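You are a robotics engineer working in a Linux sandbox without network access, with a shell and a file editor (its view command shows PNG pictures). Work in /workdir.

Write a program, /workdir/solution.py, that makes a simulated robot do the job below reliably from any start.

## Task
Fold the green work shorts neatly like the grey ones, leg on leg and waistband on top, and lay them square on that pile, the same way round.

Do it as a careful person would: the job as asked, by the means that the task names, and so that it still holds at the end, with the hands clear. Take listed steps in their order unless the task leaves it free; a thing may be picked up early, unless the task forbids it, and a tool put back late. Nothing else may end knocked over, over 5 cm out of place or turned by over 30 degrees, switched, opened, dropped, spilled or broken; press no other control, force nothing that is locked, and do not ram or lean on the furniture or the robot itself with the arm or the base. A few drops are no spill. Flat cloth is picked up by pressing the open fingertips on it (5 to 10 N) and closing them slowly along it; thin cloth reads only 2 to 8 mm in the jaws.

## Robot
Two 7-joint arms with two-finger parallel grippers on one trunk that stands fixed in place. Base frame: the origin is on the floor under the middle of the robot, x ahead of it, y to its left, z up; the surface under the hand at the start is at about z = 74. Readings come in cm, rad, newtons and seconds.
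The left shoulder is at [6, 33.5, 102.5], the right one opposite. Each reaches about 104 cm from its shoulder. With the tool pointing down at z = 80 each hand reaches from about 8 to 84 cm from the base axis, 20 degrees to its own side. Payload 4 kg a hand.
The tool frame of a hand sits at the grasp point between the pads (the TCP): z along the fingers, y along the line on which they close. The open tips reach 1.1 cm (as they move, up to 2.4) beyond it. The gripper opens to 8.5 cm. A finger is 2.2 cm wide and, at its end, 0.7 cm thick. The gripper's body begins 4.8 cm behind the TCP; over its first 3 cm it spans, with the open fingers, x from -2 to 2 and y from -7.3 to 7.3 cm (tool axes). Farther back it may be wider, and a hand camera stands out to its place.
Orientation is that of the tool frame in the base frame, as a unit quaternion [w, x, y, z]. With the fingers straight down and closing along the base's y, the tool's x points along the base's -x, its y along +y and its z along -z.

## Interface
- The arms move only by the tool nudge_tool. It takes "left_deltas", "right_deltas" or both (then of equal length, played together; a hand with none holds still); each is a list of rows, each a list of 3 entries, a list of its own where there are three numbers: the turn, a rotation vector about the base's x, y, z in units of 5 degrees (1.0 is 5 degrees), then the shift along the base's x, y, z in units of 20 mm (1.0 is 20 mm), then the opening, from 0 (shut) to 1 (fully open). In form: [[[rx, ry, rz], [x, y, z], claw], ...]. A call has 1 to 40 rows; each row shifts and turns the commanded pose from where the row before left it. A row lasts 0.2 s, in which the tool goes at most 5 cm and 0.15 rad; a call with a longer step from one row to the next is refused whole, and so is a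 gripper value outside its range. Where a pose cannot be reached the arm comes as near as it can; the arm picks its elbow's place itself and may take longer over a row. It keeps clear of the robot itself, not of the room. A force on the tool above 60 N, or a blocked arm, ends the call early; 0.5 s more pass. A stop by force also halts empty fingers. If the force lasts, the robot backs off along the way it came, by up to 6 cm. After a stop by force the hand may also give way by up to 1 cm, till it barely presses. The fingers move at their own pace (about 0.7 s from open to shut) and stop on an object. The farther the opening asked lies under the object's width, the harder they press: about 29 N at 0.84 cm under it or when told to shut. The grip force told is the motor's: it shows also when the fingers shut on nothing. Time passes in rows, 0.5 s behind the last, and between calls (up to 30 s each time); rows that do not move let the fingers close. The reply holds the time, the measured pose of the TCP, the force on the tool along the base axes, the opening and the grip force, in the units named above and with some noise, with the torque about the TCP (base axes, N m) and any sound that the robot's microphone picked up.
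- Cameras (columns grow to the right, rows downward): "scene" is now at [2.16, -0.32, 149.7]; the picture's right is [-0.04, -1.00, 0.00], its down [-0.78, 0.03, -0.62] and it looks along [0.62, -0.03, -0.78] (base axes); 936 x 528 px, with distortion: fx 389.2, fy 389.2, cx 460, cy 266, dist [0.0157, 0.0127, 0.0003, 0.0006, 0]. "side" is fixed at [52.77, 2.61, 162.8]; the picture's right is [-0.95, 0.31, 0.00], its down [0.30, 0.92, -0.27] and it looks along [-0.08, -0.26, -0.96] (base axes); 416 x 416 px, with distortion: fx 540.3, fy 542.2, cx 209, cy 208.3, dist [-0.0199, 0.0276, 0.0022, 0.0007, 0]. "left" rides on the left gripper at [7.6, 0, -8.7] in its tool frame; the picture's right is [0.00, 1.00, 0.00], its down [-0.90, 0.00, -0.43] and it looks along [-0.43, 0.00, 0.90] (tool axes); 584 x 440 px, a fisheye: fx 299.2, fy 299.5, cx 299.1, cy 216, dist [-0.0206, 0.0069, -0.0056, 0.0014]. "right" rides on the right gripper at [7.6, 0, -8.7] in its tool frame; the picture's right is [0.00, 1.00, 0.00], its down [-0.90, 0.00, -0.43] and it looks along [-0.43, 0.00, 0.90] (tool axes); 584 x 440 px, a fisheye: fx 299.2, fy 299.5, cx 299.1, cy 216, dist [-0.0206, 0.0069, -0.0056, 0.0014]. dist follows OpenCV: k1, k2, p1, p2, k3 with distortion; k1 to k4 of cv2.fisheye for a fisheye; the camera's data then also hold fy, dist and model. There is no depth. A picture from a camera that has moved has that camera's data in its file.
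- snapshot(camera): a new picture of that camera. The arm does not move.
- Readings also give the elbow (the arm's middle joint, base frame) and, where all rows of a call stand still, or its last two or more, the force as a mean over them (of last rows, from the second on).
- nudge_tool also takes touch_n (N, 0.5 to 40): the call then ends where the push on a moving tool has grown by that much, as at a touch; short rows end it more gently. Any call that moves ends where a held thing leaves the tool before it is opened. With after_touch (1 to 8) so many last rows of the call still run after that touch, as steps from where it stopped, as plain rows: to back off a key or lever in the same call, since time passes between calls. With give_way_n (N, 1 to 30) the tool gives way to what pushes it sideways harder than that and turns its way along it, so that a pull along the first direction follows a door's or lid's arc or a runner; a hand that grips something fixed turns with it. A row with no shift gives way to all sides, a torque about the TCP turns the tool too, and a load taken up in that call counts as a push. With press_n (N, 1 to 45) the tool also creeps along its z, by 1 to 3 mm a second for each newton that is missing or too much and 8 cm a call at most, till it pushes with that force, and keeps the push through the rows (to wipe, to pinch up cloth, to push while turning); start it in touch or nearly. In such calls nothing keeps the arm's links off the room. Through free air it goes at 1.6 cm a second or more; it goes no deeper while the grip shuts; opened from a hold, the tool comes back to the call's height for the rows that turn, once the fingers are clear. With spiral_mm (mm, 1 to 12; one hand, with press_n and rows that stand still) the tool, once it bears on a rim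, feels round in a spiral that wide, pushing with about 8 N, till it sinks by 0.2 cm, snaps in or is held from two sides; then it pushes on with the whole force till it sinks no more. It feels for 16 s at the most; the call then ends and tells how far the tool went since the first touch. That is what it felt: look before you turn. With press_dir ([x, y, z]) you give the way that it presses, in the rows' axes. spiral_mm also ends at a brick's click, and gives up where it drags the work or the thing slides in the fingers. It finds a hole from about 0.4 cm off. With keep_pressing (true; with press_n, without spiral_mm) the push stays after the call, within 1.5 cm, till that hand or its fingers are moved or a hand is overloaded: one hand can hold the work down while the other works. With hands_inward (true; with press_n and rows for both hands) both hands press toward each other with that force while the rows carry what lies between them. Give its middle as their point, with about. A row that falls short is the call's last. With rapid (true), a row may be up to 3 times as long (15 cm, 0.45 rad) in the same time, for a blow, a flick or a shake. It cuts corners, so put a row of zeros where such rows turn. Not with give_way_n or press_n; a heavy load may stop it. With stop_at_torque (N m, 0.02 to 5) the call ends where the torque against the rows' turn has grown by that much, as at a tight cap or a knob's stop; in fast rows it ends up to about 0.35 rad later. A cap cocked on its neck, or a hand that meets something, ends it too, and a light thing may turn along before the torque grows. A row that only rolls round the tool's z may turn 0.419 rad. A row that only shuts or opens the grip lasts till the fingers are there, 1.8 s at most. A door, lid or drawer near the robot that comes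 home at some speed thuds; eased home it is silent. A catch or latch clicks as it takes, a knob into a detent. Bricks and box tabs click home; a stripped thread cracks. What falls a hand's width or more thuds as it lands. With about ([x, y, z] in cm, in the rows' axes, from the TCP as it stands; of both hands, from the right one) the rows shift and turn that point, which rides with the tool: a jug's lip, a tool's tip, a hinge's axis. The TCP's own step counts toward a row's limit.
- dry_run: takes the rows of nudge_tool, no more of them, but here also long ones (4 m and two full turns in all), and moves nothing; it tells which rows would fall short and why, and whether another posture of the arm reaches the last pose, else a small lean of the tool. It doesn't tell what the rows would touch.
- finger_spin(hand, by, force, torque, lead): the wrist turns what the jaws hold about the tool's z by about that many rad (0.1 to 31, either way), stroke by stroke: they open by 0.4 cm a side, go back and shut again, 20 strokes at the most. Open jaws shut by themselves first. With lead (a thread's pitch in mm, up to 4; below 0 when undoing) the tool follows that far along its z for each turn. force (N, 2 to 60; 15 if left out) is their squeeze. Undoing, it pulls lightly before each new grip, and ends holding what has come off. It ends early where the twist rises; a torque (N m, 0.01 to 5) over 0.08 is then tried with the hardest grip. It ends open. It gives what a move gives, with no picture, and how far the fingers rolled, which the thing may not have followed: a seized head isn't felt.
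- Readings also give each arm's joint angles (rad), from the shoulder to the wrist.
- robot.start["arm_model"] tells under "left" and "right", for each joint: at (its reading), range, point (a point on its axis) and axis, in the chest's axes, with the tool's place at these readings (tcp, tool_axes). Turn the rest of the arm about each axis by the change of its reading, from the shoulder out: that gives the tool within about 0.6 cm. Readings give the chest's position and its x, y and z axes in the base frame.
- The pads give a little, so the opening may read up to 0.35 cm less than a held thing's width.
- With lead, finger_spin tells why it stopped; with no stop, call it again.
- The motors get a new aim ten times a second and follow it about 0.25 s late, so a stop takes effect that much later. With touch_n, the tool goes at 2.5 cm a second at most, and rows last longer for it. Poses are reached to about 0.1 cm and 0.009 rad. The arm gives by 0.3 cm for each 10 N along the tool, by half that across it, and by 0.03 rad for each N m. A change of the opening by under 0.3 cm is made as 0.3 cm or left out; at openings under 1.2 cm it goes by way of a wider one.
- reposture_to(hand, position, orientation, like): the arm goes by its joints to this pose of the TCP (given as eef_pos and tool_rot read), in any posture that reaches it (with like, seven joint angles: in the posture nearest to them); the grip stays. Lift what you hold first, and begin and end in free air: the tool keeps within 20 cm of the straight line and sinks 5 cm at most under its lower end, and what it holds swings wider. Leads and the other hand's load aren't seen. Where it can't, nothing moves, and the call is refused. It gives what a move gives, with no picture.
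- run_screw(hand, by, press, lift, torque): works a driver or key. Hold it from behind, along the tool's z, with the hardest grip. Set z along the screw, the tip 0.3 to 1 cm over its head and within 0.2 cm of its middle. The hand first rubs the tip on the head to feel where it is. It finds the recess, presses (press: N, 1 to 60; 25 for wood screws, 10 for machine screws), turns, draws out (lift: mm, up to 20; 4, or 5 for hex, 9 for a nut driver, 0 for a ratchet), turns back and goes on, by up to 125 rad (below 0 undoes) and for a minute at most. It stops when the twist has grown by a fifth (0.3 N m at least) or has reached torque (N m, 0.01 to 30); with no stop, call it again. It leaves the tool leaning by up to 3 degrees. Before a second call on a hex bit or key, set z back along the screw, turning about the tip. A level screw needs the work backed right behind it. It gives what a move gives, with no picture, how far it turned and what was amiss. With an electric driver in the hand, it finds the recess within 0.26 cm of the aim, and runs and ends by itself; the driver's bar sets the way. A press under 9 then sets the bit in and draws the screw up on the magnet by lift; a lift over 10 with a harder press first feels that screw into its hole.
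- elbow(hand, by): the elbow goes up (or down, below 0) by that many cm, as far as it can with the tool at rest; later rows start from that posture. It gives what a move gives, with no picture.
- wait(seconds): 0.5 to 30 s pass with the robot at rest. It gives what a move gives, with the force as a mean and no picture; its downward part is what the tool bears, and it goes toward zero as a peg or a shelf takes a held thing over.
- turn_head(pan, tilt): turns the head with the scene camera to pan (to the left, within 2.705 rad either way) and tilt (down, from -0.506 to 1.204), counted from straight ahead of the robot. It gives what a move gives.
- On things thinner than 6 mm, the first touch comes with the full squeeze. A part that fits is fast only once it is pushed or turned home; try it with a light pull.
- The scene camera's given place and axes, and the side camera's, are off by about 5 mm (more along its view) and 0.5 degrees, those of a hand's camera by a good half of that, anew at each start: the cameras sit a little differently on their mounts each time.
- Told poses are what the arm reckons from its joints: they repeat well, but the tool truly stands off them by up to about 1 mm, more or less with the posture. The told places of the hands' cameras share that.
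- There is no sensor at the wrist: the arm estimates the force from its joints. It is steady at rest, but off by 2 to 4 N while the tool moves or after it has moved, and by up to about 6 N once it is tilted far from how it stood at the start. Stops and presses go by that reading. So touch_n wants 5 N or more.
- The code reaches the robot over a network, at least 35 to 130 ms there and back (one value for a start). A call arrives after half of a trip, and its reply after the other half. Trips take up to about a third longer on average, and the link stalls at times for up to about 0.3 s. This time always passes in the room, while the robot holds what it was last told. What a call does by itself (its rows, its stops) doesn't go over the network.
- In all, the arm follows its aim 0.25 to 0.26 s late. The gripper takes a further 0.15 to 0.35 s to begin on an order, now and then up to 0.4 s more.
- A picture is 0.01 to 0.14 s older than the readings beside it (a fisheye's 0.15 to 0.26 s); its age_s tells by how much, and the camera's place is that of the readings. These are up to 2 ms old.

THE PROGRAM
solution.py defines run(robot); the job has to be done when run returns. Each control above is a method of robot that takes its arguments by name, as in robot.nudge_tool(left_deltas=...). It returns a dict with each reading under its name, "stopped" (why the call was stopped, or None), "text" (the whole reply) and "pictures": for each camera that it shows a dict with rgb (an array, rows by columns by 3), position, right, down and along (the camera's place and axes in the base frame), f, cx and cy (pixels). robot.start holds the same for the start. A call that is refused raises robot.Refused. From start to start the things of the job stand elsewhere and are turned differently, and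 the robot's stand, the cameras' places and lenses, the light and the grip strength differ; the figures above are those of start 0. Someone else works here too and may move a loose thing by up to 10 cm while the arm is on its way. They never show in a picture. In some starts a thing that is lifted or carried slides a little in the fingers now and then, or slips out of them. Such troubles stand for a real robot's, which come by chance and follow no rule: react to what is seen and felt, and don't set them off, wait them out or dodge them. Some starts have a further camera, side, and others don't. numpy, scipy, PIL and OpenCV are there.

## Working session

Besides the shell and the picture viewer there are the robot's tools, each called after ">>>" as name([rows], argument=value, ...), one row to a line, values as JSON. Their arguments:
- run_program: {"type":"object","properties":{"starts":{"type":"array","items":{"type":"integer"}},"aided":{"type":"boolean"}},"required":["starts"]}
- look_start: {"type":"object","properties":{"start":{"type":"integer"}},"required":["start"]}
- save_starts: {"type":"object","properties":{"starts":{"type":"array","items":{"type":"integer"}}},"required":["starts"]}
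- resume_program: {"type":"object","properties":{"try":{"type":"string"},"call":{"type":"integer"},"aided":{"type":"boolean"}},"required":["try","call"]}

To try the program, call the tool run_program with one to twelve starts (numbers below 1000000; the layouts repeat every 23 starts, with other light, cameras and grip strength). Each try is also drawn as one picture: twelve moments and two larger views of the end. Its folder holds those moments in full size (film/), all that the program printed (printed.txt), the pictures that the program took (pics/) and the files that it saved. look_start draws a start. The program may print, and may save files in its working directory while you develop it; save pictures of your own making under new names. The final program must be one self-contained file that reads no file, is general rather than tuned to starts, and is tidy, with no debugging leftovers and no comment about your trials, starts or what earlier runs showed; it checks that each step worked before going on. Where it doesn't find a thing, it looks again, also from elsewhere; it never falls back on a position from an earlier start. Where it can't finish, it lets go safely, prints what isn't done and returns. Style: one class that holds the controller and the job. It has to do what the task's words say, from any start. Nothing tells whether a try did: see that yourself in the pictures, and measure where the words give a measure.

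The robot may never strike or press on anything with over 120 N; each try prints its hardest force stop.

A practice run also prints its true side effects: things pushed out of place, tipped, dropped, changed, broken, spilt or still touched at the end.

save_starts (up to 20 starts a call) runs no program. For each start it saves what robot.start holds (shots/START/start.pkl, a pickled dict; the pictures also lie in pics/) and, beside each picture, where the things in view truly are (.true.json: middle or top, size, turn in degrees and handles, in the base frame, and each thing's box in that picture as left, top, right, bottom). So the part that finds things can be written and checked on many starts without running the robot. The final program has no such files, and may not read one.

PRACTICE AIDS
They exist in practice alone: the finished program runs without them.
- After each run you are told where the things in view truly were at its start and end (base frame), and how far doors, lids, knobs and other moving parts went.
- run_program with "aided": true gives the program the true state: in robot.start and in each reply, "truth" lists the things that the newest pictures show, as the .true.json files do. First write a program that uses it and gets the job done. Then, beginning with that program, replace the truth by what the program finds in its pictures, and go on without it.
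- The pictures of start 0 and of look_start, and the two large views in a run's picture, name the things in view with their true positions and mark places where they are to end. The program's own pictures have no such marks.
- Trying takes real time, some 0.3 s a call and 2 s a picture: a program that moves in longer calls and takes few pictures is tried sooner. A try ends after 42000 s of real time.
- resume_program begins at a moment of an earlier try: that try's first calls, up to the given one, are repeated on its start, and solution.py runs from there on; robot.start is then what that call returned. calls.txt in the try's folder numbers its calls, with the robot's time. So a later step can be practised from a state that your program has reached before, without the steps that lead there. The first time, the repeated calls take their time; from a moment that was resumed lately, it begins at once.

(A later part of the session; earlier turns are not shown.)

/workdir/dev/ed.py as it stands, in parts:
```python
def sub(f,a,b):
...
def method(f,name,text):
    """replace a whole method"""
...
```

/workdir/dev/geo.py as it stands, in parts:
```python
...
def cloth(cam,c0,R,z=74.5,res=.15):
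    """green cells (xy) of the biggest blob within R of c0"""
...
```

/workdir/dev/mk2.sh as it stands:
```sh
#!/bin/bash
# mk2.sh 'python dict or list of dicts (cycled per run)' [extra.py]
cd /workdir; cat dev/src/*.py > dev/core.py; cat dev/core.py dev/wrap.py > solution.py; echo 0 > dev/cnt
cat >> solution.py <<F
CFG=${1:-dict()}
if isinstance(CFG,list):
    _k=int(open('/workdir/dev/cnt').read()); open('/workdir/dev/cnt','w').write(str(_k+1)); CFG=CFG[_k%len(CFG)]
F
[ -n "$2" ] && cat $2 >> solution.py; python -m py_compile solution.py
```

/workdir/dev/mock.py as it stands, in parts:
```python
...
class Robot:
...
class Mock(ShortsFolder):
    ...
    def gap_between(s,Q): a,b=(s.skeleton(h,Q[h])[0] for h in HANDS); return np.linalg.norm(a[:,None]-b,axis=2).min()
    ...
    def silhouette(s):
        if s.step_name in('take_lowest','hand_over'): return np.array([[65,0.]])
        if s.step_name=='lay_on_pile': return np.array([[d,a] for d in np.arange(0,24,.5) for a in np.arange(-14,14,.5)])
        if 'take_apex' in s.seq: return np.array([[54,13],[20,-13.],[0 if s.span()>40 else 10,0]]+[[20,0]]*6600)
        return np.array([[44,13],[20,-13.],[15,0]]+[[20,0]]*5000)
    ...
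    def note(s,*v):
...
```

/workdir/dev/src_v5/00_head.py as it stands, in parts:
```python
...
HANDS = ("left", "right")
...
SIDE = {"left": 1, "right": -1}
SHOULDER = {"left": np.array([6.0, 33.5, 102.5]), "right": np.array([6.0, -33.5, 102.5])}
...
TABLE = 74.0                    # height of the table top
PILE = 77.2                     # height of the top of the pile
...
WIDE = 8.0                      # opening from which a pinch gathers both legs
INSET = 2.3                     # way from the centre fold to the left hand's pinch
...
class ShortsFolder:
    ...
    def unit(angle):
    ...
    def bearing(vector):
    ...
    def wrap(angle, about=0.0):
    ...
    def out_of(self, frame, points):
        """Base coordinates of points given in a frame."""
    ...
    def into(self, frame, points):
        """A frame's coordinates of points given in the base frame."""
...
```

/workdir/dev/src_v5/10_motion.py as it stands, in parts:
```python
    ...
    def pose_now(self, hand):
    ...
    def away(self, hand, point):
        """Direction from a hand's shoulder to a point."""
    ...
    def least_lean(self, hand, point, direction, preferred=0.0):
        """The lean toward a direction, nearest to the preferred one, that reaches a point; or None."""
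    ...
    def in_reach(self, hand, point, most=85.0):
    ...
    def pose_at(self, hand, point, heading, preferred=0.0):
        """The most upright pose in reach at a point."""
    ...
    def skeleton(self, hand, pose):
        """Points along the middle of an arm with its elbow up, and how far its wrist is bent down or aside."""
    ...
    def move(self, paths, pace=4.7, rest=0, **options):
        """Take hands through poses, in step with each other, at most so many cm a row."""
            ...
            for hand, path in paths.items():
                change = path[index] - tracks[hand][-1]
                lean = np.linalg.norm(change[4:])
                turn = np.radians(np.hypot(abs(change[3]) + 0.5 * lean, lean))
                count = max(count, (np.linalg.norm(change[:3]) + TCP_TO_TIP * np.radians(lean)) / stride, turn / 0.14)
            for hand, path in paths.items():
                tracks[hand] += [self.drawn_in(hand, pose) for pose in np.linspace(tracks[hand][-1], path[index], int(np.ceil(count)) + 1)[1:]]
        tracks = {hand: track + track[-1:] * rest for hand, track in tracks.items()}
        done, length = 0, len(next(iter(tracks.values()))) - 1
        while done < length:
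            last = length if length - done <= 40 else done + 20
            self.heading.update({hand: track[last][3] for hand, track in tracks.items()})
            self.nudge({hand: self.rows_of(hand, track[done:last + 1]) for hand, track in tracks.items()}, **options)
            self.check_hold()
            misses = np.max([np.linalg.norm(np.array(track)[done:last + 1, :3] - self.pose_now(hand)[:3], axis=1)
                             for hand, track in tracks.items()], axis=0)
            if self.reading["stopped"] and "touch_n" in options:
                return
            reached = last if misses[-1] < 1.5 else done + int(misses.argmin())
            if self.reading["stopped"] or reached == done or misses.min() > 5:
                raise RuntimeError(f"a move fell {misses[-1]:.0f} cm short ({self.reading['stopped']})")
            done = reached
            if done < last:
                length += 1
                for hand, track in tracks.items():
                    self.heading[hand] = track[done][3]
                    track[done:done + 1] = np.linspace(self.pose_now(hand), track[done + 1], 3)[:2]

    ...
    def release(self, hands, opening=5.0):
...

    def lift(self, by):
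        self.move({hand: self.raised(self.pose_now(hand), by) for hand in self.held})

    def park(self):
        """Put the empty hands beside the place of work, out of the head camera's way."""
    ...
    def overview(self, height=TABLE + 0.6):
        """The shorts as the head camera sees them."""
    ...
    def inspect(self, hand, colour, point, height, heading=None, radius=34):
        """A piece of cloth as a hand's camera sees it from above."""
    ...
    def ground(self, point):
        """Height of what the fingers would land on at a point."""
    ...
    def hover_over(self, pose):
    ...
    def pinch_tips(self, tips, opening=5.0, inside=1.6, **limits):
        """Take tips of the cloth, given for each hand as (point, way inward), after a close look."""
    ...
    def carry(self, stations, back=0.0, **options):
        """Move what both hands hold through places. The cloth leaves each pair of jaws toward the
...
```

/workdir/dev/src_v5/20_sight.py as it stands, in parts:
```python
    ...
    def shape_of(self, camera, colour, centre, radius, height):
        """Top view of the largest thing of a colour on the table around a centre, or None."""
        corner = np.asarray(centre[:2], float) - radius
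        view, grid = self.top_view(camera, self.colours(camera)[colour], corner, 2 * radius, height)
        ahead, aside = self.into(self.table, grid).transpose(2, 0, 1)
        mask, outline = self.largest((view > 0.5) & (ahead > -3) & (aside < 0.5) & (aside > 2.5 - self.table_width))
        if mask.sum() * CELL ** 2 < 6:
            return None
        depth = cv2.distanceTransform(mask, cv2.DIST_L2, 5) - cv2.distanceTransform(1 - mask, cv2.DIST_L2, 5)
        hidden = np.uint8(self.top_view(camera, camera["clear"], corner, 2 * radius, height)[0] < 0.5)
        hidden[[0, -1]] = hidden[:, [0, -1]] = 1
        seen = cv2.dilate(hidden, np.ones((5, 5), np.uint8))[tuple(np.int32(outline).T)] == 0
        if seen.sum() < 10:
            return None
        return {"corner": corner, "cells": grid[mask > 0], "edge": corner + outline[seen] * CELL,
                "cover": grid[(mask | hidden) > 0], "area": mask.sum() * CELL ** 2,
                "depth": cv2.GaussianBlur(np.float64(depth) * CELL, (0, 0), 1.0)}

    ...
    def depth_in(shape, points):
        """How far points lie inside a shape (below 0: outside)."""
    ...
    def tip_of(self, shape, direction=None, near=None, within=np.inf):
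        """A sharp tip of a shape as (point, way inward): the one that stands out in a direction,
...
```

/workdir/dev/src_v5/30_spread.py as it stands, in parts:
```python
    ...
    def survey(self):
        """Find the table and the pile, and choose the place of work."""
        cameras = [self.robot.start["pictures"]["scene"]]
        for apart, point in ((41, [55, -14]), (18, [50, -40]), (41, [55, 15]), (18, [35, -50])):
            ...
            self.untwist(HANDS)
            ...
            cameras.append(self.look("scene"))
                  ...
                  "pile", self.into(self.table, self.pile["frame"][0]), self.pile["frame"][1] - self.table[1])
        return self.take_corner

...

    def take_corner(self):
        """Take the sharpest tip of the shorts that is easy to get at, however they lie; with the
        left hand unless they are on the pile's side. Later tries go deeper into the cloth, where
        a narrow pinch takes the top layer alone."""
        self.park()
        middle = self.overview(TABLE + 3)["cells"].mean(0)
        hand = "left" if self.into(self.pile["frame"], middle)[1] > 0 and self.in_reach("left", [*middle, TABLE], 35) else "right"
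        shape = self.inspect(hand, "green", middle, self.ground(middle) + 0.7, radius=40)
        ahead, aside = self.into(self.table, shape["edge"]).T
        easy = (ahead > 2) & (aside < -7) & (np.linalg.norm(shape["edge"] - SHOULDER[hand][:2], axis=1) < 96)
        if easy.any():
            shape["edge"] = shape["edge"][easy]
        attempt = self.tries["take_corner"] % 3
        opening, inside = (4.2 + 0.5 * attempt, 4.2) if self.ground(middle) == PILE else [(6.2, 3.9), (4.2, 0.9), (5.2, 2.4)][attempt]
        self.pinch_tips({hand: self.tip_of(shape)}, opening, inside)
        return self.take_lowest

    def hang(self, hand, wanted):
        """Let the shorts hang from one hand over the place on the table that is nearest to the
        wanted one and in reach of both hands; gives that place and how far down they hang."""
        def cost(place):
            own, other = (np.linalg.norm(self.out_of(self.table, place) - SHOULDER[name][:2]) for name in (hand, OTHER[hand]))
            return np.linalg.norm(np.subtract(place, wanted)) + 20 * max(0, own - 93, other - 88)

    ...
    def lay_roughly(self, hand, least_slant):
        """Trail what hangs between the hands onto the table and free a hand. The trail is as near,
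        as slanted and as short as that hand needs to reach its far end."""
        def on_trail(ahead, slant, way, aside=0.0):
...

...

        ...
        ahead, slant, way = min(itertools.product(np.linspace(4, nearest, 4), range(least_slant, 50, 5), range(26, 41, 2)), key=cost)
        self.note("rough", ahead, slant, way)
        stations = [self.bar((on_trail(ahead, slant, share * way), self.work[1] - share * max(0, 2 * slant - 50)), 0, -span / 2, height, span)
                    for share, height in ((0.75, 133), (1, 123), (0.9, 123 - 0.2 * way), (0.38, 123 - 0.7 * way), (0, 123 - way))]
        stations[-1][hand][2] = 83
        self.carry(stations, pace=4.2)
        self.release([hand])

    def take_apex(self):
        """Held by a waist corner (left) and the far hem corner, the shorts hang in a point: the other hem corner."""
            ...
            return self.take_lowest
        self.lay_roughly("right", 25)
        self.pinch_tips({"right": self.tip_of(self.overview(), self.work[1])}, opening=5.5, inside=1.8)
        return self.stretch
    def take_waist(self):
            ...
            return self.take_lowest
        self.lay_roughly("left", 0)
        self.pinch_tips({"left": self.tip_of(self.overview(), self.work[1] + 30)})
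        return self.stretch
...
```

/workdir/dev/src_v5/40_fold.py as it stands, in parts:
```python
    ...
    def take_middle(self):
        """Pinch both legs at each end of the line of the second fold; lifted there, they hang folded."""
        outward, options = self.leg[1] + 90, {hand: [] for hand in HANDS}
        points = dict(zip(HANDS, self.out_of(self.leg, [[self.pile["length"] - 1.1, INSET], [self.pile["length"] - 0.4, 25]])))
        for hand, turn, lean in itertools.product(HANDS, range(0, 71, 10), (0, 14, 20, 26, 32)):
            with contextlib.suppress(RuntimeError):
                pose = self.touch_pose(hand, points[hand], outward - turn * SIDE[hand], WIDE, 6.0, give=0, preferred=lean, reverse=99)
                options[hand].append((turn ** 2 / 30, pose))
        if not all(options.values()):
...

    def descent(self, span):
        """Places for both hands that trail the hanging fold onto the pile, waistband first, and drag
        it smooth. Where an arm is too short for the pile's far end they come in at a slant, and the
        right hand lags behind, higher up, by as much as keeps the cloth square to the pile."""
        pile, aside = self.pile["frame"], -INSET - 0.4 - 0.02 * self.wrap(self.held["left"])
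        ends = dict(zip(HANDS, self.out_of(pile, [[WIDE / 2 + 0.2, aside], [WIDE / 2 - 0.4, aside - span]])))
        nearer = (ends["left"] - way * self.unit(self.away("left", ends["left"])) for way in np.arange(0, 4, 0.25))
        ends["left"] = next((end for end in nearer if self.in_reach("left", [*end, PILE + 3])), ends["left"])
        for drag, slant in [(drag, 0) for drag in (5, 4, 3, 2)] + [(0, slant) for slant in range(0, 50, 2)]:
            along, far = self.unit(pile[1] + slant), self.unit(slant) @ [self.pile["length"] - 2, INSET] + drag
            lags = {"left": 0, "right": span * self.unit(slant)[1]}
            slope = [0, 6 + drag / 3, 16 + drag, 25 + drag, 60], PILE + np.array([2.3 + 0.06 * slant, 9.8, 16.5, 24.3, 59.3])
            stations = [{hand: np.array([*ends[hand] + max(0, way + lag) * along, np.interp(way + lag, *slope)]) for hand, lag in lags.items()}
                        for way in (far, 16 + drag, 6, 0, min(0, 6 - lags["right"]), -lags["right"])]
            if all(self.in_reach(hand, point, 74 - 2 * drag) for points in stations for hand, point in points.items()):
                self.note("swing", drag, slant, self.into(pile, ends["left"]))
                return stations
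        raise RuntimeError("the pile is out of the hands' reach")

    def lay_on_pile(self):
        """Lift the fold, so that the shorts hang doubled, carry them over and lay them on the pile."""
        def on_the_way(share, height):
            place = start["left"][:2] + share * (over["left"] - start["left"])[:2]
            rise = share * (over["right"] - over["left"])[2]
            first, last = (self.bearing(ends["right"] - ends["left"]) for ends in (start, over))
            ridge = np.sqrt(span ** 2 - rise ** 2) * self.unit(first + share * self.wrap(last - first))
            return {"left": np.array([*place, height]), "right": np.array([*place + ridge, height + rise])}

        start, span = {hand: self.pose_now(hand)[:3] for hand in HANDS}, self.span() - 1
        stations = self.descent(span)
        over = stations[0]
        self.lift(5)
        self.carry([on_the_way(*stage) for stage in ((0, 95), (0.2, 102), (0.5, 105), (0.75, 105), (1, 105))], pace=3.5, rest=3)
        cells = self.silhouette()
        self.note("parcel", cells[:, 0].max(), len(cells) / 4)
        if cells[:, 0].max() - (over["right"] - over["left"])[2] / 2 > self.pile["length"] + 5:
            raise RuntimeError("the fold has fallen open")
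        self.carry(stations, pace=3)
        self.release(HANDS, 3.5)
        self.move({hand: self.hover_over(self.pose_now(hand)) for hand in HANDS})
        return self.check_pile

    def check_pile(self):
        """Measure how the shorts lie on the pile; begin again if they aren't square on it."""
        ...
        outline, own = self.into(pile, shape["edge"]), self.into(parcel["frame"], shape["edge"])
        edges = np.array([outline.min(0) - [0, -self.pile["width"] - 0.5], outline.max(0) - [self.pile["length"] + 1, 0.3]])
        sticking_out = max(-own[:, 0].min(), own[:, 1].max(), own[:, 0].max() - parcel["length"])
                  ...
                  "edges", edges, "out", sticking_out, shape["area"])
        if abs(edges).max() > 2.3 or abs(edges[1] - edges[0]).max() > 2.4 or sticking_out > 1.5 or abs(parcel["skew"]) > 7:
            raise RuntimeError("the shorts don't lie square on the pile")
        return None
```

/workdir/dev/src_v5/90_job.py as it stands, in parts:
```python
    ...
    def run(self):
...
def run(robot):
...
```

```bash
cd /workdir/dev && cat > z.py <<'E'
from ed import *
sub('f','range(0, 71, 10), (0, 14, 20, 26, 32)):','range(0, 61, 10), range(2, 51, 6)):')
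sub('f','options[hand].append((turn ** 2 / 30, pose))','options[hand].append((turn ** 2 / (30 if hand == "left" else 2), pose))')
sub('f','''        """Pinch both legs at each end of the line of the second fold; lifted there, they hang folded."""''',
'''        """Pinch both legs at each end of the line of the second fold; lifted there, they hang folded.
        To keep the arms apart the left hand turns rather than the right, which would twist the hems."""''')
method('f','descent','''
    def descent(self, span):
        """Places for both hands that trail the hanging fold onto the pile, waistband first, and drag
        it smooth. Where an arm is too short for the pile's far end, they come in at a slant and then
        swing square. Where the left one is too short even for that, the shorts are laid so that a
        pull by the right hand brings them into place; its length is given too."""
        turn = self.wrap(self.held["left"])
        choices = sorted(itertools.product(range(12), range(5, -5, -3), range(-30, 46, 2)),
                         key=lambda choice: 10 * choice[0] - 2 * choice[1] + abs(choice[2]))
        for pull, drag, slant in choices:
            end = [WIDE / 2 - 0.1 + 0.04 * turn, -INSET - 1.2 - 0.055 * slant]      # turn and slant shift the fold in the jaws
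            frame = (self.out_of(self.pile["frame"], np.add(end, [0, pull - span])), self.pile["frame"][1] - 1.7 * pull)
            stations = []
            for way, height, share in ((self.pile["length"] - 2 + drag, 24.3, 1), (max(19, 16 + drag), 16.5, 1), (8, 9.8, 1),
                                       (2, 5, 0.7), (0, 3.5, -0.3), (0, 2.3 + 0.03 * abs(slant), 0)):
                left = self.out_of(frame, [0, span] + way * self.unit(slant))
                right = left + span * self.unit(frame[1] - 91.5 + share * slant)
                stations.append({"left": np.array([*left, PILE + height]), "right": np.array([*right, PILE + height])})
            if all(self.in_reach(hand, point, 73) for points in reversed(stations) for hand, point in points.items()):
                self.note("swing", pull, drag, slant, np.array(end))
                return stations, pull
        raise RuntimeError("the pile is out of the hands' reach")
''')
method('f','lay_on_pile','''
    def lay_on_pile(self):
        """Lift the fold, so that the shorts hang doubled, carry them over and lay them on the pile."""
        def on_the_way(share, height):
            place = start["left"][:2] + share * (stations[0]["left"] - start["left"])[:2]
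            first, last = (self.bearing(ends["right"] - ends["left"]) for ends in (start, stations[0]))
            ridge = span * self.unit(first + share * self.wrap(last - first))
            return {"left": np.array([*place, height]), "right": np.array([*place + ridge, height])}

        start, span = {hand: self.pose_now(hand)[:3] for hand in HANDS}, self.span() - 1
        stations, pull = self.descent(span)
        self.lift(5)
        self.carry([on_the_way(*stage) for stage in ((0, 95), (0.2, 102), (0.5, 105), (0.75, 105), (1, 105))], pace=3.5, rest=3)
        cells = self.silhouette()
        self.note("parcel", cells[:, 0].max(), len(cells) / 4)
        if cells[:, 0].max() > self.pile["length"] + 5:
            raise RuntimeError("the fold has fallen open")
        self.carry(stations, pace=3)
        if pull:
            self.let_go(["left"])
            self.move({"right": self.pose_now("right") + np.r_[pull * self.unit(self.pile["frame"][1] - 90), 0, 1.7 * pull, 0, 0]}, pace=1)
        self.let_go(list(self.held))
        return self.check_pile
''')
sub('m','''    def lift(self, by):''','''    def let_go(self, hands):
        """Open the jaws a little and draw them off the cloth."""
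        self.release(hands, 3.5)
        self.move({hand: self.hover_over(self.pose_now(hand)) for hand in hands})

    def lift(self, by):''')
sub('f','''        edges = np.array([outline.min(0) - [0, -self.pile["width"] - 0.5], outline.max(0) - [self.pile["length"] + 1, 0.3]])''',
'''        edges = np.array([outline.min(0) - [0.1, -self.pile["width"] - 0.8], outline.max(0) - [self.pile["length"] + 0.8, 0.3]])''')
sub('f','''        if abs(edges).max() > 2.3 or abs(edges[1] - edges[0]).max() > 2.4 or sticking_out > 1.5 or abs(parcel["skew"]) > 7:
            raise RuntimeError("the shorts don't lie square on the pile")
''','''        if abs(edges).max() > 2.2 or abs(edges[1] - edges[0]).max() > 2.4 or sticking_out > 1.5 or abs(parcel["skew"]) > 7:
            raise RuntimeError("the shorts don't lie square on the pile")
        if self.depth_in(shape, self.out_of(parcel["frame"], [16, -25]))[0] < 0:
            raise RuntimeError("the hems are tucked under")
''')
# apex / waist
sub('p','''        """Trail what hangs between the hands onto the table and free a hand. The trail is as near,
        as slanted and as short as that hand needs to reach its far end."""''','''        """Trail what hangs between the hands onto the table and free a hand; gives the trail's far
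        end. It is as near, as slanted and as short as that hand needs to reach there."""''')
sub('p','''                    for share, height in ((0.75, 133), (1, 123), (0.9, 123 - 0.2 * way), (0.38, 123 - 0.7 * way), (0, 123 - way))]''',
'''                    for share, height in ((0.75, 133), (1, 123), (0.9, 123 - 0.2 * drop), (0.38, 123 - 0.7 * drop), (0, 123 - drop))]''')
sub('p','''        self.note("rough", ahead, slant, way)
''','''        self.note("rough", ahead, slant, way)
        drop = 1.4 * way - 16
''')
sub('p','''        self.carry(stations, pace=4.2)
        self.release([hand])
''','''        self.carry(stations, pace=4.2)
        self.release([hand])
        return on_trail(ahead, slant, way, -5 - 6 * SIDE[hand])
''')
sub('p','''        self.lay_roughly("right", 25)
        self.pinch_tips({"right": self.tip_of(self.overview(), self.work[1])}, opening=5.5, inside=1.8)''',
'''        end = self.lay_roughly("right", 25)
        self.note("end", end)
        self.pinch_tips({"right": self.tip_of(self.overview(), self.work[1], near=end, within=20)}, opening=5.5, inside=1.8)''')
sub('p','''        self.lay_roughly("left", 0)
        self.pinch_tips({"left": self.tip_of(self.overview(), self.work[1] + 30)})''',
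'''        end = self.lay_roughly("left", 0)
        self.note("end", end)
        self.park()
        self.pinch_tips({"left": self.tip_of(self.overview(), self.work[1] + 50, near=end, within=22)})''')
E
python z.py && cd .. && bash dev/mk2.sh "dict(fails=3,until=330)" && python dev/mock.py; grep -h -A12 "# rough" runs/066*/log.txt | grep -E "rough|tip"; cat dev/t_low.py
```

```text
0 t=139 check_pile [4, 25, 40] [0, 5, 0]
1 t=139 check_pile [4, 25, 40] [0, 5, 0] take_middle.gap=14 lay_on_pile.gap=15
2 t=141 check_pile [4, 25, 40] [0, 5, 10] take_middle.gap=13 lay_on_pile.gap=14
3 t=138 check_pile [4, 25, 40] [0, 5, 0] lay_on_pile.gap=15
4 t=139 check_pile [4, 25, 40] [0, 5, 0]
5 t=138 check_pile [1, 45, 26] [0, -1, 0] take_middle.l.steep=88 take_middle.gap=10 lay_on_pile.gap=11
6 t=137 check_pile [4, 25, 40] [0, 5, 0]
7 t=139 check_pile [4, 25, 40] [0, 5, 0] lay_on_pile.gap=15
8 t=120 lay_on_pile [4, 25, 40] take_middle.gap=15 FAIL lay_on_pile=the pile is out of the hands' reach
9 t=140 check_pile [4, 25, 40] [0, 5, 0] lay_on_pile.gap=15
10 t=141 check_pile [4, 25, 40] [0, 5, 12]
11 t=138 check_pile [4, 25, 40] [0, 5, 0] lay_on_pile.gap=15
12 t=139 check_pile [4, 25, 40] [0, 5, 0] lay_on_pile.gap=14
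13 t=139 check_pile [4, 25, 40] [0, 5, 0] lay_on_pile.gap=15
14 t=139 check_pile [4, 25, 40] [0, 5, 0] turn_over.r.steep=90 lay_again.r.steep=90 take_middle.gap=14 lay_on_pile.gap=15
15 t=137 check_pile [4, 25, 40] [0, 5, 0]
16 t=138 check_pile [4, 25, 40] [0, 5, 0] stretch.l.steep=90
17 t=136 check_pile [4, 25, 40] [0, 5, 0]
18 t=139 check_pile [-2, 45, 40] [0, 5, -2] stretch.l.steep=91 take_middle.l.steep=91 take_middle.gap=14 lay_on_pile.gap=14
19 t=140 check_pile [4, 25, 40] [0, 5, 26] take_middle.gap=13 lay_on_pile.gap=15 lay_on_pile.l.bend=5 check_pile.l.bend=5
20 t=139 check_pile [4, 25, 40] [0, 5, 16] take_middle.gap=12 lay_on_pile.gap=14
21 t=139 check_pile [4, 25, 40] [0, 5, 16] take_middle.gap=13 lay_on_pile.gap=15
22 t=141 check_pile [4, 25, 40] [0, 5, 24] survey.r.steep=103 take_middle.gap=14 lay_on_pile.gap=14 lay_on_pile.l.bend=-1 check_pile.l.bend=-1
   # rough 4.0 25 40
   # tip [87.6, -9.4] [85.6, -7.0] -170.4
   # rough 4.0 25 40
   # tip [85.2, -0.4] [84.8, 0.6] -155.4
   # rough 4.0 25 40
   # tip [90.3, 11.1] [89.3, 10.7] -157.1
   # rough 4.0 25 40
   # tip [87.4, 2.8] [85.0, 4.0] -167.4
   # rough 4.0 25 40
   # tip [73.7, 14.8] [75.3, 15.0] -159.2
   # rough -3.0 45 40
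   # tip [78.0, 26.3] [75.0, 24.7] -162.6
   # rough 4.0 25 40
   # tip [82.8, -29.7] [81.4, -29.9] -174.3
   # rough 4.0 25 40
   # tip [76.0, -40.5] [72.8, -41.5] 123.8
   # rough 4.0 25 40
   # tip [76.5, -22.4] [75.9, -21.6] -171.2
   # rough 4.0 25 40
   # tip [86.5, -24.3] [84.5, -24.5] 168.4
   # rough 2.0 45 26
   # rough 2.0 45 26
   # rough 2.0 45 26
   # rough -5.0 0 36
   # tip [61.4, -26.8] [62.6, -27.4] -171.4
   # rough 4.0 25 40
   # tip [74.2, -30.0] [74.8, -31.4] -147.3
   # rough -5.0 0 36
   # tip [68.6, -29.0] [70.0, -29.8] -174.8
   # rough 4.0 25 40
   # tip [71.6, -41.0] [72.0, -42.6] 147.0
   # rough 4.0 25 40
   # tip [90.3, -4.0] [86.7, -3.8] 169.1
   # tip [86.7, -3.8] [86.9, -3.6] 170.3
   # rough 4.0 25 40
   # tip [80.8, -31.6] [82.0, -29.2] 166.3
import sys,pickle,glob,re; sys.path.insert(0,'/workdir/dev')
from core import *
class R: start=pickle.load(open("/workdir/shots/0/start.pkl","rb"))
def load(f):
    d=f.rsplit('/',1)[0]; cks=sorted(glob.glob(d+'/ck*.pkl'),key=lambda c:int(re.findall(r'ck(\d+)',c)[0])); s=ShortsFolder(R); s.__dict__.update(pickle.load(open(cks[-1],'rb'))[1]); return s
def cam(s,f):
    p=pickle.load(open(f,'rb')); name=f.split('/')[-1].split('_')[1]; s.reading=p['reading']
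    class Rb:
        def snapshot(_,camera): return {'pictures':{camera:p}}
    s.robot=Rb(); return s.look(name)
if __name__=='__main__':
  for f in sorted(g for a in sys.argv[1:] for g in glob.glob(f'runs/{a}/p*_left_fold_legs.pkl')):
    k=int(re.findall(r'/p(\d+)_',f)[0]); g=f.replace(f'p{k:02d}_left',f'p{k+1:02d}_right')
    try:
        s=load(f); corners={h:s.out_of(s.crease,CORNER[h]) for h in HANDS}
        sh={h:s.shape_of(cam(s,x),'green',corners[h],30,TABLE+.6) for h,x in zip(HANDS,(f,g))}
        w,hm=(s.tip_of(sh[h],near=corners[h],within=9)[0] for h in HANDS); leg=s.leg_between(w,hm)
        D=lambda h,P:np.round(s.depth_in(sh[h],s.out_of(leg,P)),1).tolist()
        print(f[5:22],f'{np.linalg.norm(w-hm):.1f}','waist',D('left',[[0,o] for o in(16,12,8,4)]),'hem',D('right',[[45.5,o] for o in (26,22,18,14,10)]),'seam',D('left',LEG[2:4]),D('right',LEG[4:6]))
    except Exception as e: print(f,repr(e))
```

```bash
cd /workdir && grep -B4 -A3 -i blocked runs/066_start10/log.txt | cut -c1-420; grep -il blocked runs/*/log.txt; cat > dev/a.py <<'E'
import sys; sys.path.insert(0,'/workdir/dev')
from mock import *
np.set_printoptions(suppress=True,precision=1,linewidth=200)
n=8; r=Robot(n); c=Mock(r); r.c=c; c.n=n; c.notes=[]; c.seq=[]; c.survey(); P=c.pile['frame']
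for z in (80,87,94,101.5):
  print(z,[(d,c.least_lean('left',[6+d,33.5,z],0), None if c.least_lean('left',[6+d,33.5,z],0) is None else round(c.skeleton('left',c.pose_at('left',np.array([6+d,33.5,z]),0))[1])) for d in (80,85,90,94,96,98,99,100,101,102,103,104,105)])
E
python dev/a.py | sed 's/np.float64//g'
```

```text
== lay_on_pile at call 97 t=198
   # swing 0 2 [4.0, -2.9]
  98 t=198/2541  l [46.3, -20.7, 81.2] F[1, 2, -1] g0.84 r [68.0, -14.9, 81.3] F[-4, 0, -3] g0.88  
  99 t=205/2652  l [78.6, -39.4, 103.2] F[1, 0, -4] g0.76 r [84.5, -60.9, 107.6] F[-2, 4, 0] g0.72  
  100 t=207/2678  l [78.6, -39.3, 103.4] F[1, -1, -3] g0.76 r [84.5, -60.8, 107.4] F[-1, 2, 1] g0.72 stopped in row 4 (left hand): the arm was blocked; the commanded pose is now the measured one 
!! FAIL a move fell 2 cm short (stopped in row 4 (left hand): the arm was blocked; the commanded pose is now the measured one)
== recover at call 100 t=207
== take_lowest at call 100 t=207
  101 t=208/2695  l [78.6, -39.2, 103.4] F[-2, 1, -3] g5.04  
runs/057_start5/log.txt
runs/064_start0/log.txt
runs/066_start10/log.txt
80 [(80, (17.0), 63), (85, (26.0), 52), (90, (36.0), 39), (94, (44.0), 30), (96, (49.0), 23), (98, (55.0), 14), (99, (56.0), 16), (100, (58.0), 15), (101, (59.0), 17), (102, (63.0), 12), (103, None, None), (104, None, None), (105, None, None)]
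87 [(80, (20.0), 64), (85, (28.0), 55), (90, (37.0), 44), (94, (45.0), 34), (96, (50.0), 27), (98, (55.0), 20), (99, (58.0), 16), (100, (60.0), 14), (101, (61.0), 16), (102, (63.0), 15), (103, (66.0), 12), (104, None, None), (105, None, None)]
94 [(80, (23.0), 67), (85, (31.0), 58), (90, (40.0), 46), (94, (48.0), 35), (96, (52.0), 30), (98, (57.0), 23), (99, (60.0), 18), (100, (62.0), 16), (101, (64.0), 15), (102, (65.0), 16), (103, (67.0), 16), (104, (71.0), 10), (105, None, None)]
101.5 [(80, (28.0), 67), (85, (36.0), 56), (90, (44.0), 47), (94, (52.0), 35), (96, (56.0), 30), (98, (60.0), 25), (99, (63.0), 20), (100, (66.0), 16), (101, (68.0), 14), (102, (69.0), 15), (103, (71.0), 15), (104, (73.0), 14), (105, (78.0), 7)]
```

```bash
cd /workdir && grep -B2 -A1 -i "was blocked" runs/057_start5/log.txt runs/064_start0/log.txt | cut -c1-360; sed -n 99,103p runs/066_start10/calls.txt | cut -c1-300
```

```text
runs/057_start5/log.txt-  5 t=15/18  l [36.3, 43.2, 97.4] F[0, -1, 0] g8.53 r [36.4, -43.1, 97.2] F[0, -1, 2] g8.53  
runs/057_start5/log.txt-  6 snap p02 scene [[57.3, 37.9, 74.1], [61.6, 27.0, 74.1], [72.4, 29.2, 74.4], [70.0, 44.1, 74.3]] 86.1
runs/057_start5/log.txt:  7 t=19/25  r [80.5, -30.6, 97.6] F[0, 1, 1] g8.53 stopped in row 14 (right hand): the arm was blocked; the commanded pose is now the measured one 
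runs/057_start5/log.txt:!! FAIL a move fell 10 cm short (stopped in row 14 (right hand): the arm was blocked; the commanded pose is now the measured one)
runs/057_start5/log.txt-== recover at call 7 t=19
--
runs/057_start5/log.txt-  8 t=22/30  l [36.3, 43.1, 97.4] F[-1, 1, 0] g8.53 r [36.1, -43.1, 97.2] F[0, 0, 0] g8.53  
runs/057_start5/log.txt-  9 snap p03 scene [[57.3, 37.9, 74.1], [61.6, 27.0, 74.1], [72.4, 29.2, 74.4], [70.0, 44.1, 74.3]] 86.1
runs/057_start5/log.txt:  10 t=25/38  r [80.5, -30.7, 97.8] F[-2, 0, 3] g8.53 stopped in row 14 (right hand): the arm was blocked (hand on something outside); the commanded pose is now the measured one 
runs/057_start5/log.txt:!! FAIL a move fell 10 cm short (stopped in row 14 (right hand): the arm was blocked (hand on something outside); the commanded pose is now the measured one)
runs/057_start5/log.txt-== recover at call 10 t=25
--
runs/057_start5/log.txt-  11 t=28/43  l [36.3, 43.1, 97.4] F[-1, 1, 1] g8.53 r [36.1, -43.2, 97.1] F[0, -1, 2] g8.53  
runs/057_start5/log.txt-  12 snap p04 scene [[57.3, 37.9, 74.1], [61.6, 27.0, 74.1], [72.4, 29.2, 74.4], [70.0, 44.1, 74.3]] 86.1
runs/057_start5/log.txt:  13 t=32/49  r [80.4, -30.8, 97.9] F[-3, 0, 3] g8.5 stopped in row 14 (right hand): the arm was blocked (hand on something outside); the commanded pose is now the measured one 
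runs/057_start5/log.txt:!! FAIL a move fell 10 cm short (stopped in row 14 (right hand): the arm was blocked (hand on something outside); the commanded pose is now the measured one)
runs/057_start5/log.txt-  14 snap p05 scene [[57.3, 37.9, 74.1], [61.6, 27.0, 74.1], [72.4, 29.2, 74.4], [70.0, 44.1, 74.3]] 86.1
--
runs/064_start0/log.txt-== stretch at call 60 t=112
runs/064_start0/log.txt-  61 t=113/1877  l [46.4, 14.5, 89.5] F[-1, 1, 0] g0.33 r [68.3, 18.5, 80.1] F[-1, 0, -1] g0.36  
runs/064_start0/log.txt:  62 t=118/2027  l [66.5, 12.4, 136.6] F[-4, -6, -1] g0.33 r [69.7, -20.1, 137.2] F[-1, 8, -2] g0.36 stopped in row 22 (right hand): the arm was blocked; the commanded pose is now the measured one 
runs/064_start0/log.txt:!! FAIL a move fell 8 cm short (stopped in row 22 (right hand): the arm was blocked; the commanded pose is now the measured one)
runs/064_start0/log.txt-== recover at call 62 t=118
99 205.0 s nudge_tool
100 206.9 s nudge_tool
101 208.2 s nudge_tool
102 212.9 s nudge_tool
103 218.1 s nudge_tool
```

```bash
cd /workdir/dev && cat > z.py <<'E'
from ed import *
method('f','descent','''
    def descent(self, span):
        """Places for both hands that trail the hanging fold onto the pile, waistband first, and drag
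        it smooth. Where an arm is too short for the pile's far end, they come in at a slant and then
        swing square. Where the left one is too short even for that, it ends higher and the shorts
        lie so that a pull by the right hand turns them into place; its length is given too."""
        turn = self.wrap(self.held["left"])
        choices = sorted(itertools.product(range(10), range(5, -5, -3), range(-30, 50, 2)),
                         key=lambda choice: 10 * choice[0] - 2 * choice[1] + abs(choice[2]))
        for pull, drag, slant in choices:
            end = np.array([WIDE / 2 - 0.1 + 0.04 * turn - 0.2 * pull, -INSET - 0.8 - 0.035 * turn - 0.015 * slant + 0.12 * pull])
            frame = (self.out_of(self.pile["frame"], end + [0, pull - span]), self.pile["frame"][1] - 1.7 * pull)
            stations = []
            for way, height, share in ((self.pile["length"] - 2 + drag, 24.3, 1), (max(19, 16 + drag), 16.5, 1), (8, 9.8, 1),
                                       (2, 5, 0.7), (0, 3.5, -0.3), (0, 2.3 + 0.025 * abs(slant), 0)):
                left = self.out_of(frame, [0, span] + way * self.unit(slant))
                right = left + span * self.unit(frame[1] - 91.5 + share * slant)
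                stations.append({"left": np.array([*left, PILE + max(height, 1.3 * pull)]), "right": np.array([*right, PILE + height])})
            if all(self.in_reach(hand, point, 70) for points in reversed(stations) for hand, point in points.items()):
                self.note("swing", pull, drag, slant, end)
                return stations, pull
        raise RuntimeError("the pile is out of the hands' reach")
''')
sub('m','''        self.move({hand: self.hover_over(self.pose_now(hand)) for hand in hands})

    def lift''','''        self.move({hand: self.pose_at(hand, self.hover_over(self.pose_now(hand))[:3], self.heading[hand],
                                      min(30, np.linalg.norm(self.pose_now(hand)[4:]))) for hand in hands})

    def lift''')
sub('m','''        done, length = 0, len(next(iter(tracks.values()))) - 1
''','''        done, stops, length = 0, 0, len(next(iter(tracks.values()))) - 1
''')
sub('m','''            if self.reading["stopped"] or reached == done or misses.min() > 5:''',
'''            stops += bool(self.reading["stopped"])
            hit = self.reading["stopped"] and "arm was blocked;" not in self.reading["stopped"]      # a bare block is a lagging joint
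            if hit or stops > 1 or reached == done or misses.min() > 5:''')
method('p','take_corner','''
    def take_corner(self):
        """Take the sharpest tip of the shorts that is easy to get at, however they lie; with the
        left hand unless it is far for that one or on the pile's side. Later tries go deeper into
        the cloth, where a narrow pinch takes the top layer alone."""
        def hand_for(point, most):
            return "left" if self.into(self.pile["frame"], middle)[1] > 0 and self.in_reach("left", [*point, TABLE], most) else "right"

        self.park()
        middle = self.overview(TABLE + 3)["cells"].mean(0)
        shape = self.inspect(hand_for(middle, 35), "green", middle, self.ground(middle) + 0.7, radius=40)
        ahead, aside = self.into(self.table, shape["edge"]).T
        distance = np.min([np.linalg.norm(shape["edge"] - shoulder[:2], axis=1) for shoulder in SHOULDER.values()], axis=0)
        easy = (ahead > 2) & (aside < -7) & (distance < 96)
        if easy.any():
            shape["edge"] = shape["edge"][easy]
        tip, attempt = self.tip_of(shape), self.tries["take_corner"] % 3
        if hand_for(tip[0], 48) != hand_for(middle, 35):
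            self.park()
        opening, inside = (4.2 + 0.5 * attempt, 4.2) if self.ground(middle) == PILE else [(6.2, 3.9), (4.2, 0.9), (5.2, 2.4)][attempt]
        self.pinch_tips({hand_for(tip[0], 48): tip}, opening, inside)
        return self.take_lowest
''')
E
python z.py && cd .. && bash dev/mk2.sh "dict(fails=3,until=330)" && time python dev/mock.py
```

```text
0 t=139 check_pile [4, 25, 40] [0, 5, 0]
1 t=139 check_pile [4, 25, 40] [0, 5, 0] take_middle.gap=14 lay_on_pile.gap=15
2 t=141 check_pile [4, 25, 40] [0, 5, 12] take_middle.gap=13 lay_on_pile.gap=14
3 t=138 check_pile [4, 25, 40] [0, 5, 0] lay_on_pile.gap=15
4 t=139 check_pile [4, 25, 40] [0, 5, 0]
5 t=138 check_pile [1, 45, 26] [0, -1, -4] take_middle.l.steep=88 take_middle.gap=10 lay_on_pile.gap=11
6 t=137 check_pile [4, 25, 40] [0, 5, 0]
7 t=139 check_pile [4, 25, 40] [0, 5, 0] lay_on_pile.gap=15
8 t=148 check_pile [4, 25, 40] [7, -4, 48] take_middle.gap=15 lay_on_pile.gap=15 lay_on_pile.l.bend=7
9 t=140 check_pile [4, 25, 40] [0, 5, 0] lay_on_pile.gap=15
10 t=141 check_pile [4, 25, 40] [0, 5, 16]
11 t=138 check_pile [4, 25, 40] [0, 5, 0] lay_on_pile.gap=15
12 t=139 check_pile [4, 25, 40] [0, 5, 0] lay_on_pile.gap=14
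13 t=139 check_pile [4, 25, 40] [0, 5, 0] lay_on_pile.gap=15
14 t=139 check_pile [4, 25, 40] [0, 5, 0] turn_over.r.steep=90 lay_again.r.steep=90 take_middle.gap=14 lay_on_pile.gap=15
15 t=137 check_pile [4, 25, 40] [0, 5, 0]
16 t=138 check_pile [4, 25, 40] [0, 5, 0] stretch.l.steep=90
17 t=136 check_pile [4, 25, 40] [0, 5, 0]
18 t=139 check_pile [-2, 45, 40] [0, 5, -6] stretch.l.steep=91 take_middle.l.steep=91 take_middle.gap=14 lay_on_pile.gap=14
19 t=140 check_pile [4, 25, 40] [0, 5, 28] take_middle.gap=13 lay_on_pile.gap=15
20 t=139 check_pile [4, 25, 40] [0, 5, 16] take_middle.gap=12 lay_on_pile.gap=14
21 t=139 check_pile [4, 25, 40] [0, 5, 18] take_middle.gap=13 lay_on_pile.gap=15
22 t=140 check_pile [4, 25, 40] [0, 5, 26] survey.r.steep=103 take_middle.gap=14 lay_on_pile.gap=14
real	0m25.207s
user	0m25.189s
sys	0m0.185s
```

```bash
cd /workdir && cat > dev/a.py <<'E'
import sys; sys.path.insert(0,'/workdir/dev')
from mock import *
np.set_printoptions(suppress=True,precision=0,linewidth=200)
_r=Mock.roomiest
def roomiest(s,o):
    p=_r(s,o)
    if s.step_name in('take_middle','lay_on_pile'): print('  ',s.step_name[:4],'gap %.1f'%s.gap_between(p),*['%s d%.0f z%.0f hd %.0f lean %.0f@%.0f bend %.0f |'%(h[0],np.linalg.norm(p[h][:2]-SHOULDER[h][:2]),p[h][2],p[h][3]-s.away(h,p[h]),np.linalg.norm(p[h][4:]),s.bearing(p[h][4:])-s.away(h,p[h]),s.skeleton(h,p[h])[1]) for h in HANDS])
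    return p
Mock.roomiest=roomiest
for n in map(int,sys.argv[1:]):
    r=Robot(n); c=Mock(r); r.c=c; c.n=n; c.notes=[]; c.seq=[]; c.run(); print(n,[v for v in c.notes if v[0] in('middle','work')],r.warn)
E
python dev/a.py 5 18 20
```

```text
   take gap 11.0 l d49 z80 hd 51 lean 50@51 bend 50 | r d94 z80 hd 0 lean 45@0 bend 28 |
   lay_ gap 12.2 l d49 z95 hd 49 lean 26@0 bend 28 | r d93 z95 hd -2 lean 47@0 bend 37 |
   lay_ gap 13.1 l d57 z102 hd 29 lean 30@0 bend 37 | r d96 z102 hd -12 lean 57@-0 bend 29 |
   lay_ gap 15.4 l d70 z105 hd 0 lean 25@0 bend 62 | r d100 z105 hd -31 lean 68@0 bend 16 |
   lay_ gap 18.8 l d81 z105 hd -24 lean 31@0 bend 67 | r d102 z105 hd -48 lean 71@0 bend 15 |
   lay_ gap 21.2 l d91 z105 hd -48 lean 48@-0 bend 45 | r d103 z105 hd -67 lean 72@0 bend 16 |
   lay_ gap 21.3 l d91 z102 hd -48 lean 46@-0 bend 44 | r d103 z102 hd -67 lean 70@0 bend 16 |
   lay_ gap 21.3 l d88 z94 hd -46 lean 36@-0 bend 51 | r d99 z94 hd -66 lean 58@0 bend 22 |
   lay_ gap 21.5 l d81 z87 hd -41 lean 21@0 bend 63 | r d88 z87 hd -64 lean 34@-0 bend 47 |
   lay_ gap 21.6 l d77 z82 hd -36 lean 13@0 bend 68 | r d83 z82 hd -62 lean 23@0 bend 57 |
   lay_ gap 21.5 l d76 z81 hd -31 lean 10@0 bend 71 | r d82 z81 hd -58 lean 22@0 bend 56 |
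   lay_ gap 21.5 l d76 z80 hd -32 lean 10@0 bend 70 | r d82 z80 hd -59 lean 21@0 bend 57 |
5 [('work', array([  7., -32.]), np.float64(0.0), np.float64(51.0), 'pile', array([ 11., -60.]), np.float64(1.030130386352539)), ('middle', array([ 0., 50., 50.]), array([10., 45., 28.]))] {('take_middle', 'l', 'steep'): 88, ('take_middle', 'gap'): 10, ('lay_on_pile', 'gap'): 11}
   take gap 14.5 l d50 z80 hd 53 lean 50@53 bend 51 | r d87 z80 hd 5 lean 32@5 bend 40 |
   lay_ gap 15.6 l d50 z95 hd 52 lean 30@0 bend 21 | r d86 z95 hd 3 lean 33@0 bend 55 |
   lay_ gap 14.9 l d59 z102 hd 29 lean 30@-0 bend 38 | r d91 z102 hd -7 lean 45@0 bend 46 |
   lay_ gap 15.4 l d72 z105 hd -3 lean 30@-0 bend 55 | r d97 z105 hd -26 lean 60@0 bend 27 |
   lay_ gap 18.0 l d83 z105 hd -29 lean 35@0 bend 62 | r d101 z105 hd -43 lean 69@0 bend 15 |
   lay_ gap 20.9 l d94 z105 hd -55 lean 54@0 bend 37 | r d103 z105 hd -63 lean 72@0 bend 17 |
   lay_ gap 20.9 l d94 z102 hd -55 lean 52@0 bend 36 | r d103 z102 hd -63 lean 70@0 bend 17 |
   lay_ gap 21.1 l d89 z94 hd -51 lean 38@0 bend 48 | r d95 z94 hd -61 lean 50@0 bend 32 |
   lay_ gap 21.5 l d81 z87 hd -44 lean 22@0 bend 62 | r d83 z87 hd -58 lean 25@0 bend 58 |
   lay_ gap 21.6 l d78 z82 hd -38 lean 15@0 bend 66 | r d78 z82 hd -55 lean 15@-0 bend 66 |
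   lay_ gap 21.5 l d77 z81 hd -31 lean 13@0 bend 68 | r d78 z81 hd -49 lean 15@0 bend 65 |
   lay_ gap 21.6 l d77 z80 hd -32 lean 13@0 bend 66 | r d78 z80 hd -51 lean 13@0 bend 67 |
18 [('work', array([ 10., -33.]), np.float64(0.0), np.float64(54.0), 'pile', array([ 11., -60.]), np.float64(1.2242279052734375)), ('middle', array([-10.,  50.,  51.]), array([10., 32., 40.]))] {('stretch', 'l', 'steep'): 91, ('take_middle', 'l', 'steep'): 91, ('take_middle', 'gap'): 14, ('lay_on_pile', 'gap'): 14}
   take gap 14.3 l d72 z79 hd 64 lean 14@64 bend 72 | r d62 z79 hd 6 lean 14@6 bend 36 |
   lay_ gap 16.2 l d72 z95 hd 63 lean 30@0 bend 39 | r d61 z95 hd 4 lean 1@0 bend 81 |
   lay_ gap 16.0 l d78 z102 hd 42 lean 30@0 bend 59 | r d66 z102 hd -5 lean 15@0 bend 72 |
   lay_ gap 20.8 l d87 z105 hd 11 lean 42@-0 bend 52 | r d71 z105 hd -20 lean 18@0 bend 81 |
   lay_ gap 20.7 l d95 z105 hd -14 lean 56@0 bend 33 | r d75 z105 hd -36 lean 22@0 bend 77 |
   lay_ gap 21.1 l d103 z105 hd -39 lean 72@-0 bend 17 | r d76 z105 hd -53 lean 24@-0 bend 75 |
   lay_ gap 21.2 l d103 z102 hd -39 lean 70@-0 bend 17 | r d76 z102 hd -53 lean 21@-0 bend 76 |
   lay_ gap 21.7 l d99 z94 hd -35 lean 60@0 bend 19 | r d70 z94 hd -49 lean 7@0 bend 83 |
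   lay_ gap 21.7 l d95 z87 hd -27 lean 48@0 bend 29 | r d61 z87 hd -40 lean 0@40 bend 71 |
   lay_ gap 21.7 l d94 z82 hd -29 lean 43@0 bend 33 | r d56 z82 hd -39 lean 0@46 bend 58 |
   lay_ gap 21.7 l d93 z81 hd -44 lean 42@0 bend 33 | r d51 z81 hd -49 lean 0@53 bend 49 |
   lay_ gap 21.7 l d93 z80 hd -39 lean 42@0 bend 32 | r d52 z80 hd -45 lean 0@51 bend 50 |
20 [('work', array([ 15., -36.]), np.float64(20.0), np.float64(49.0), 'pile', array([ 11., -60.]), np.float64(0.8923003673553467)), ('middle', array([-10.,  14.,  72.]), array([ 0., 14., 36.]))] {('take_middle', 'gap'): 12, ('lay_on_pile', 'gap'): 14}
```

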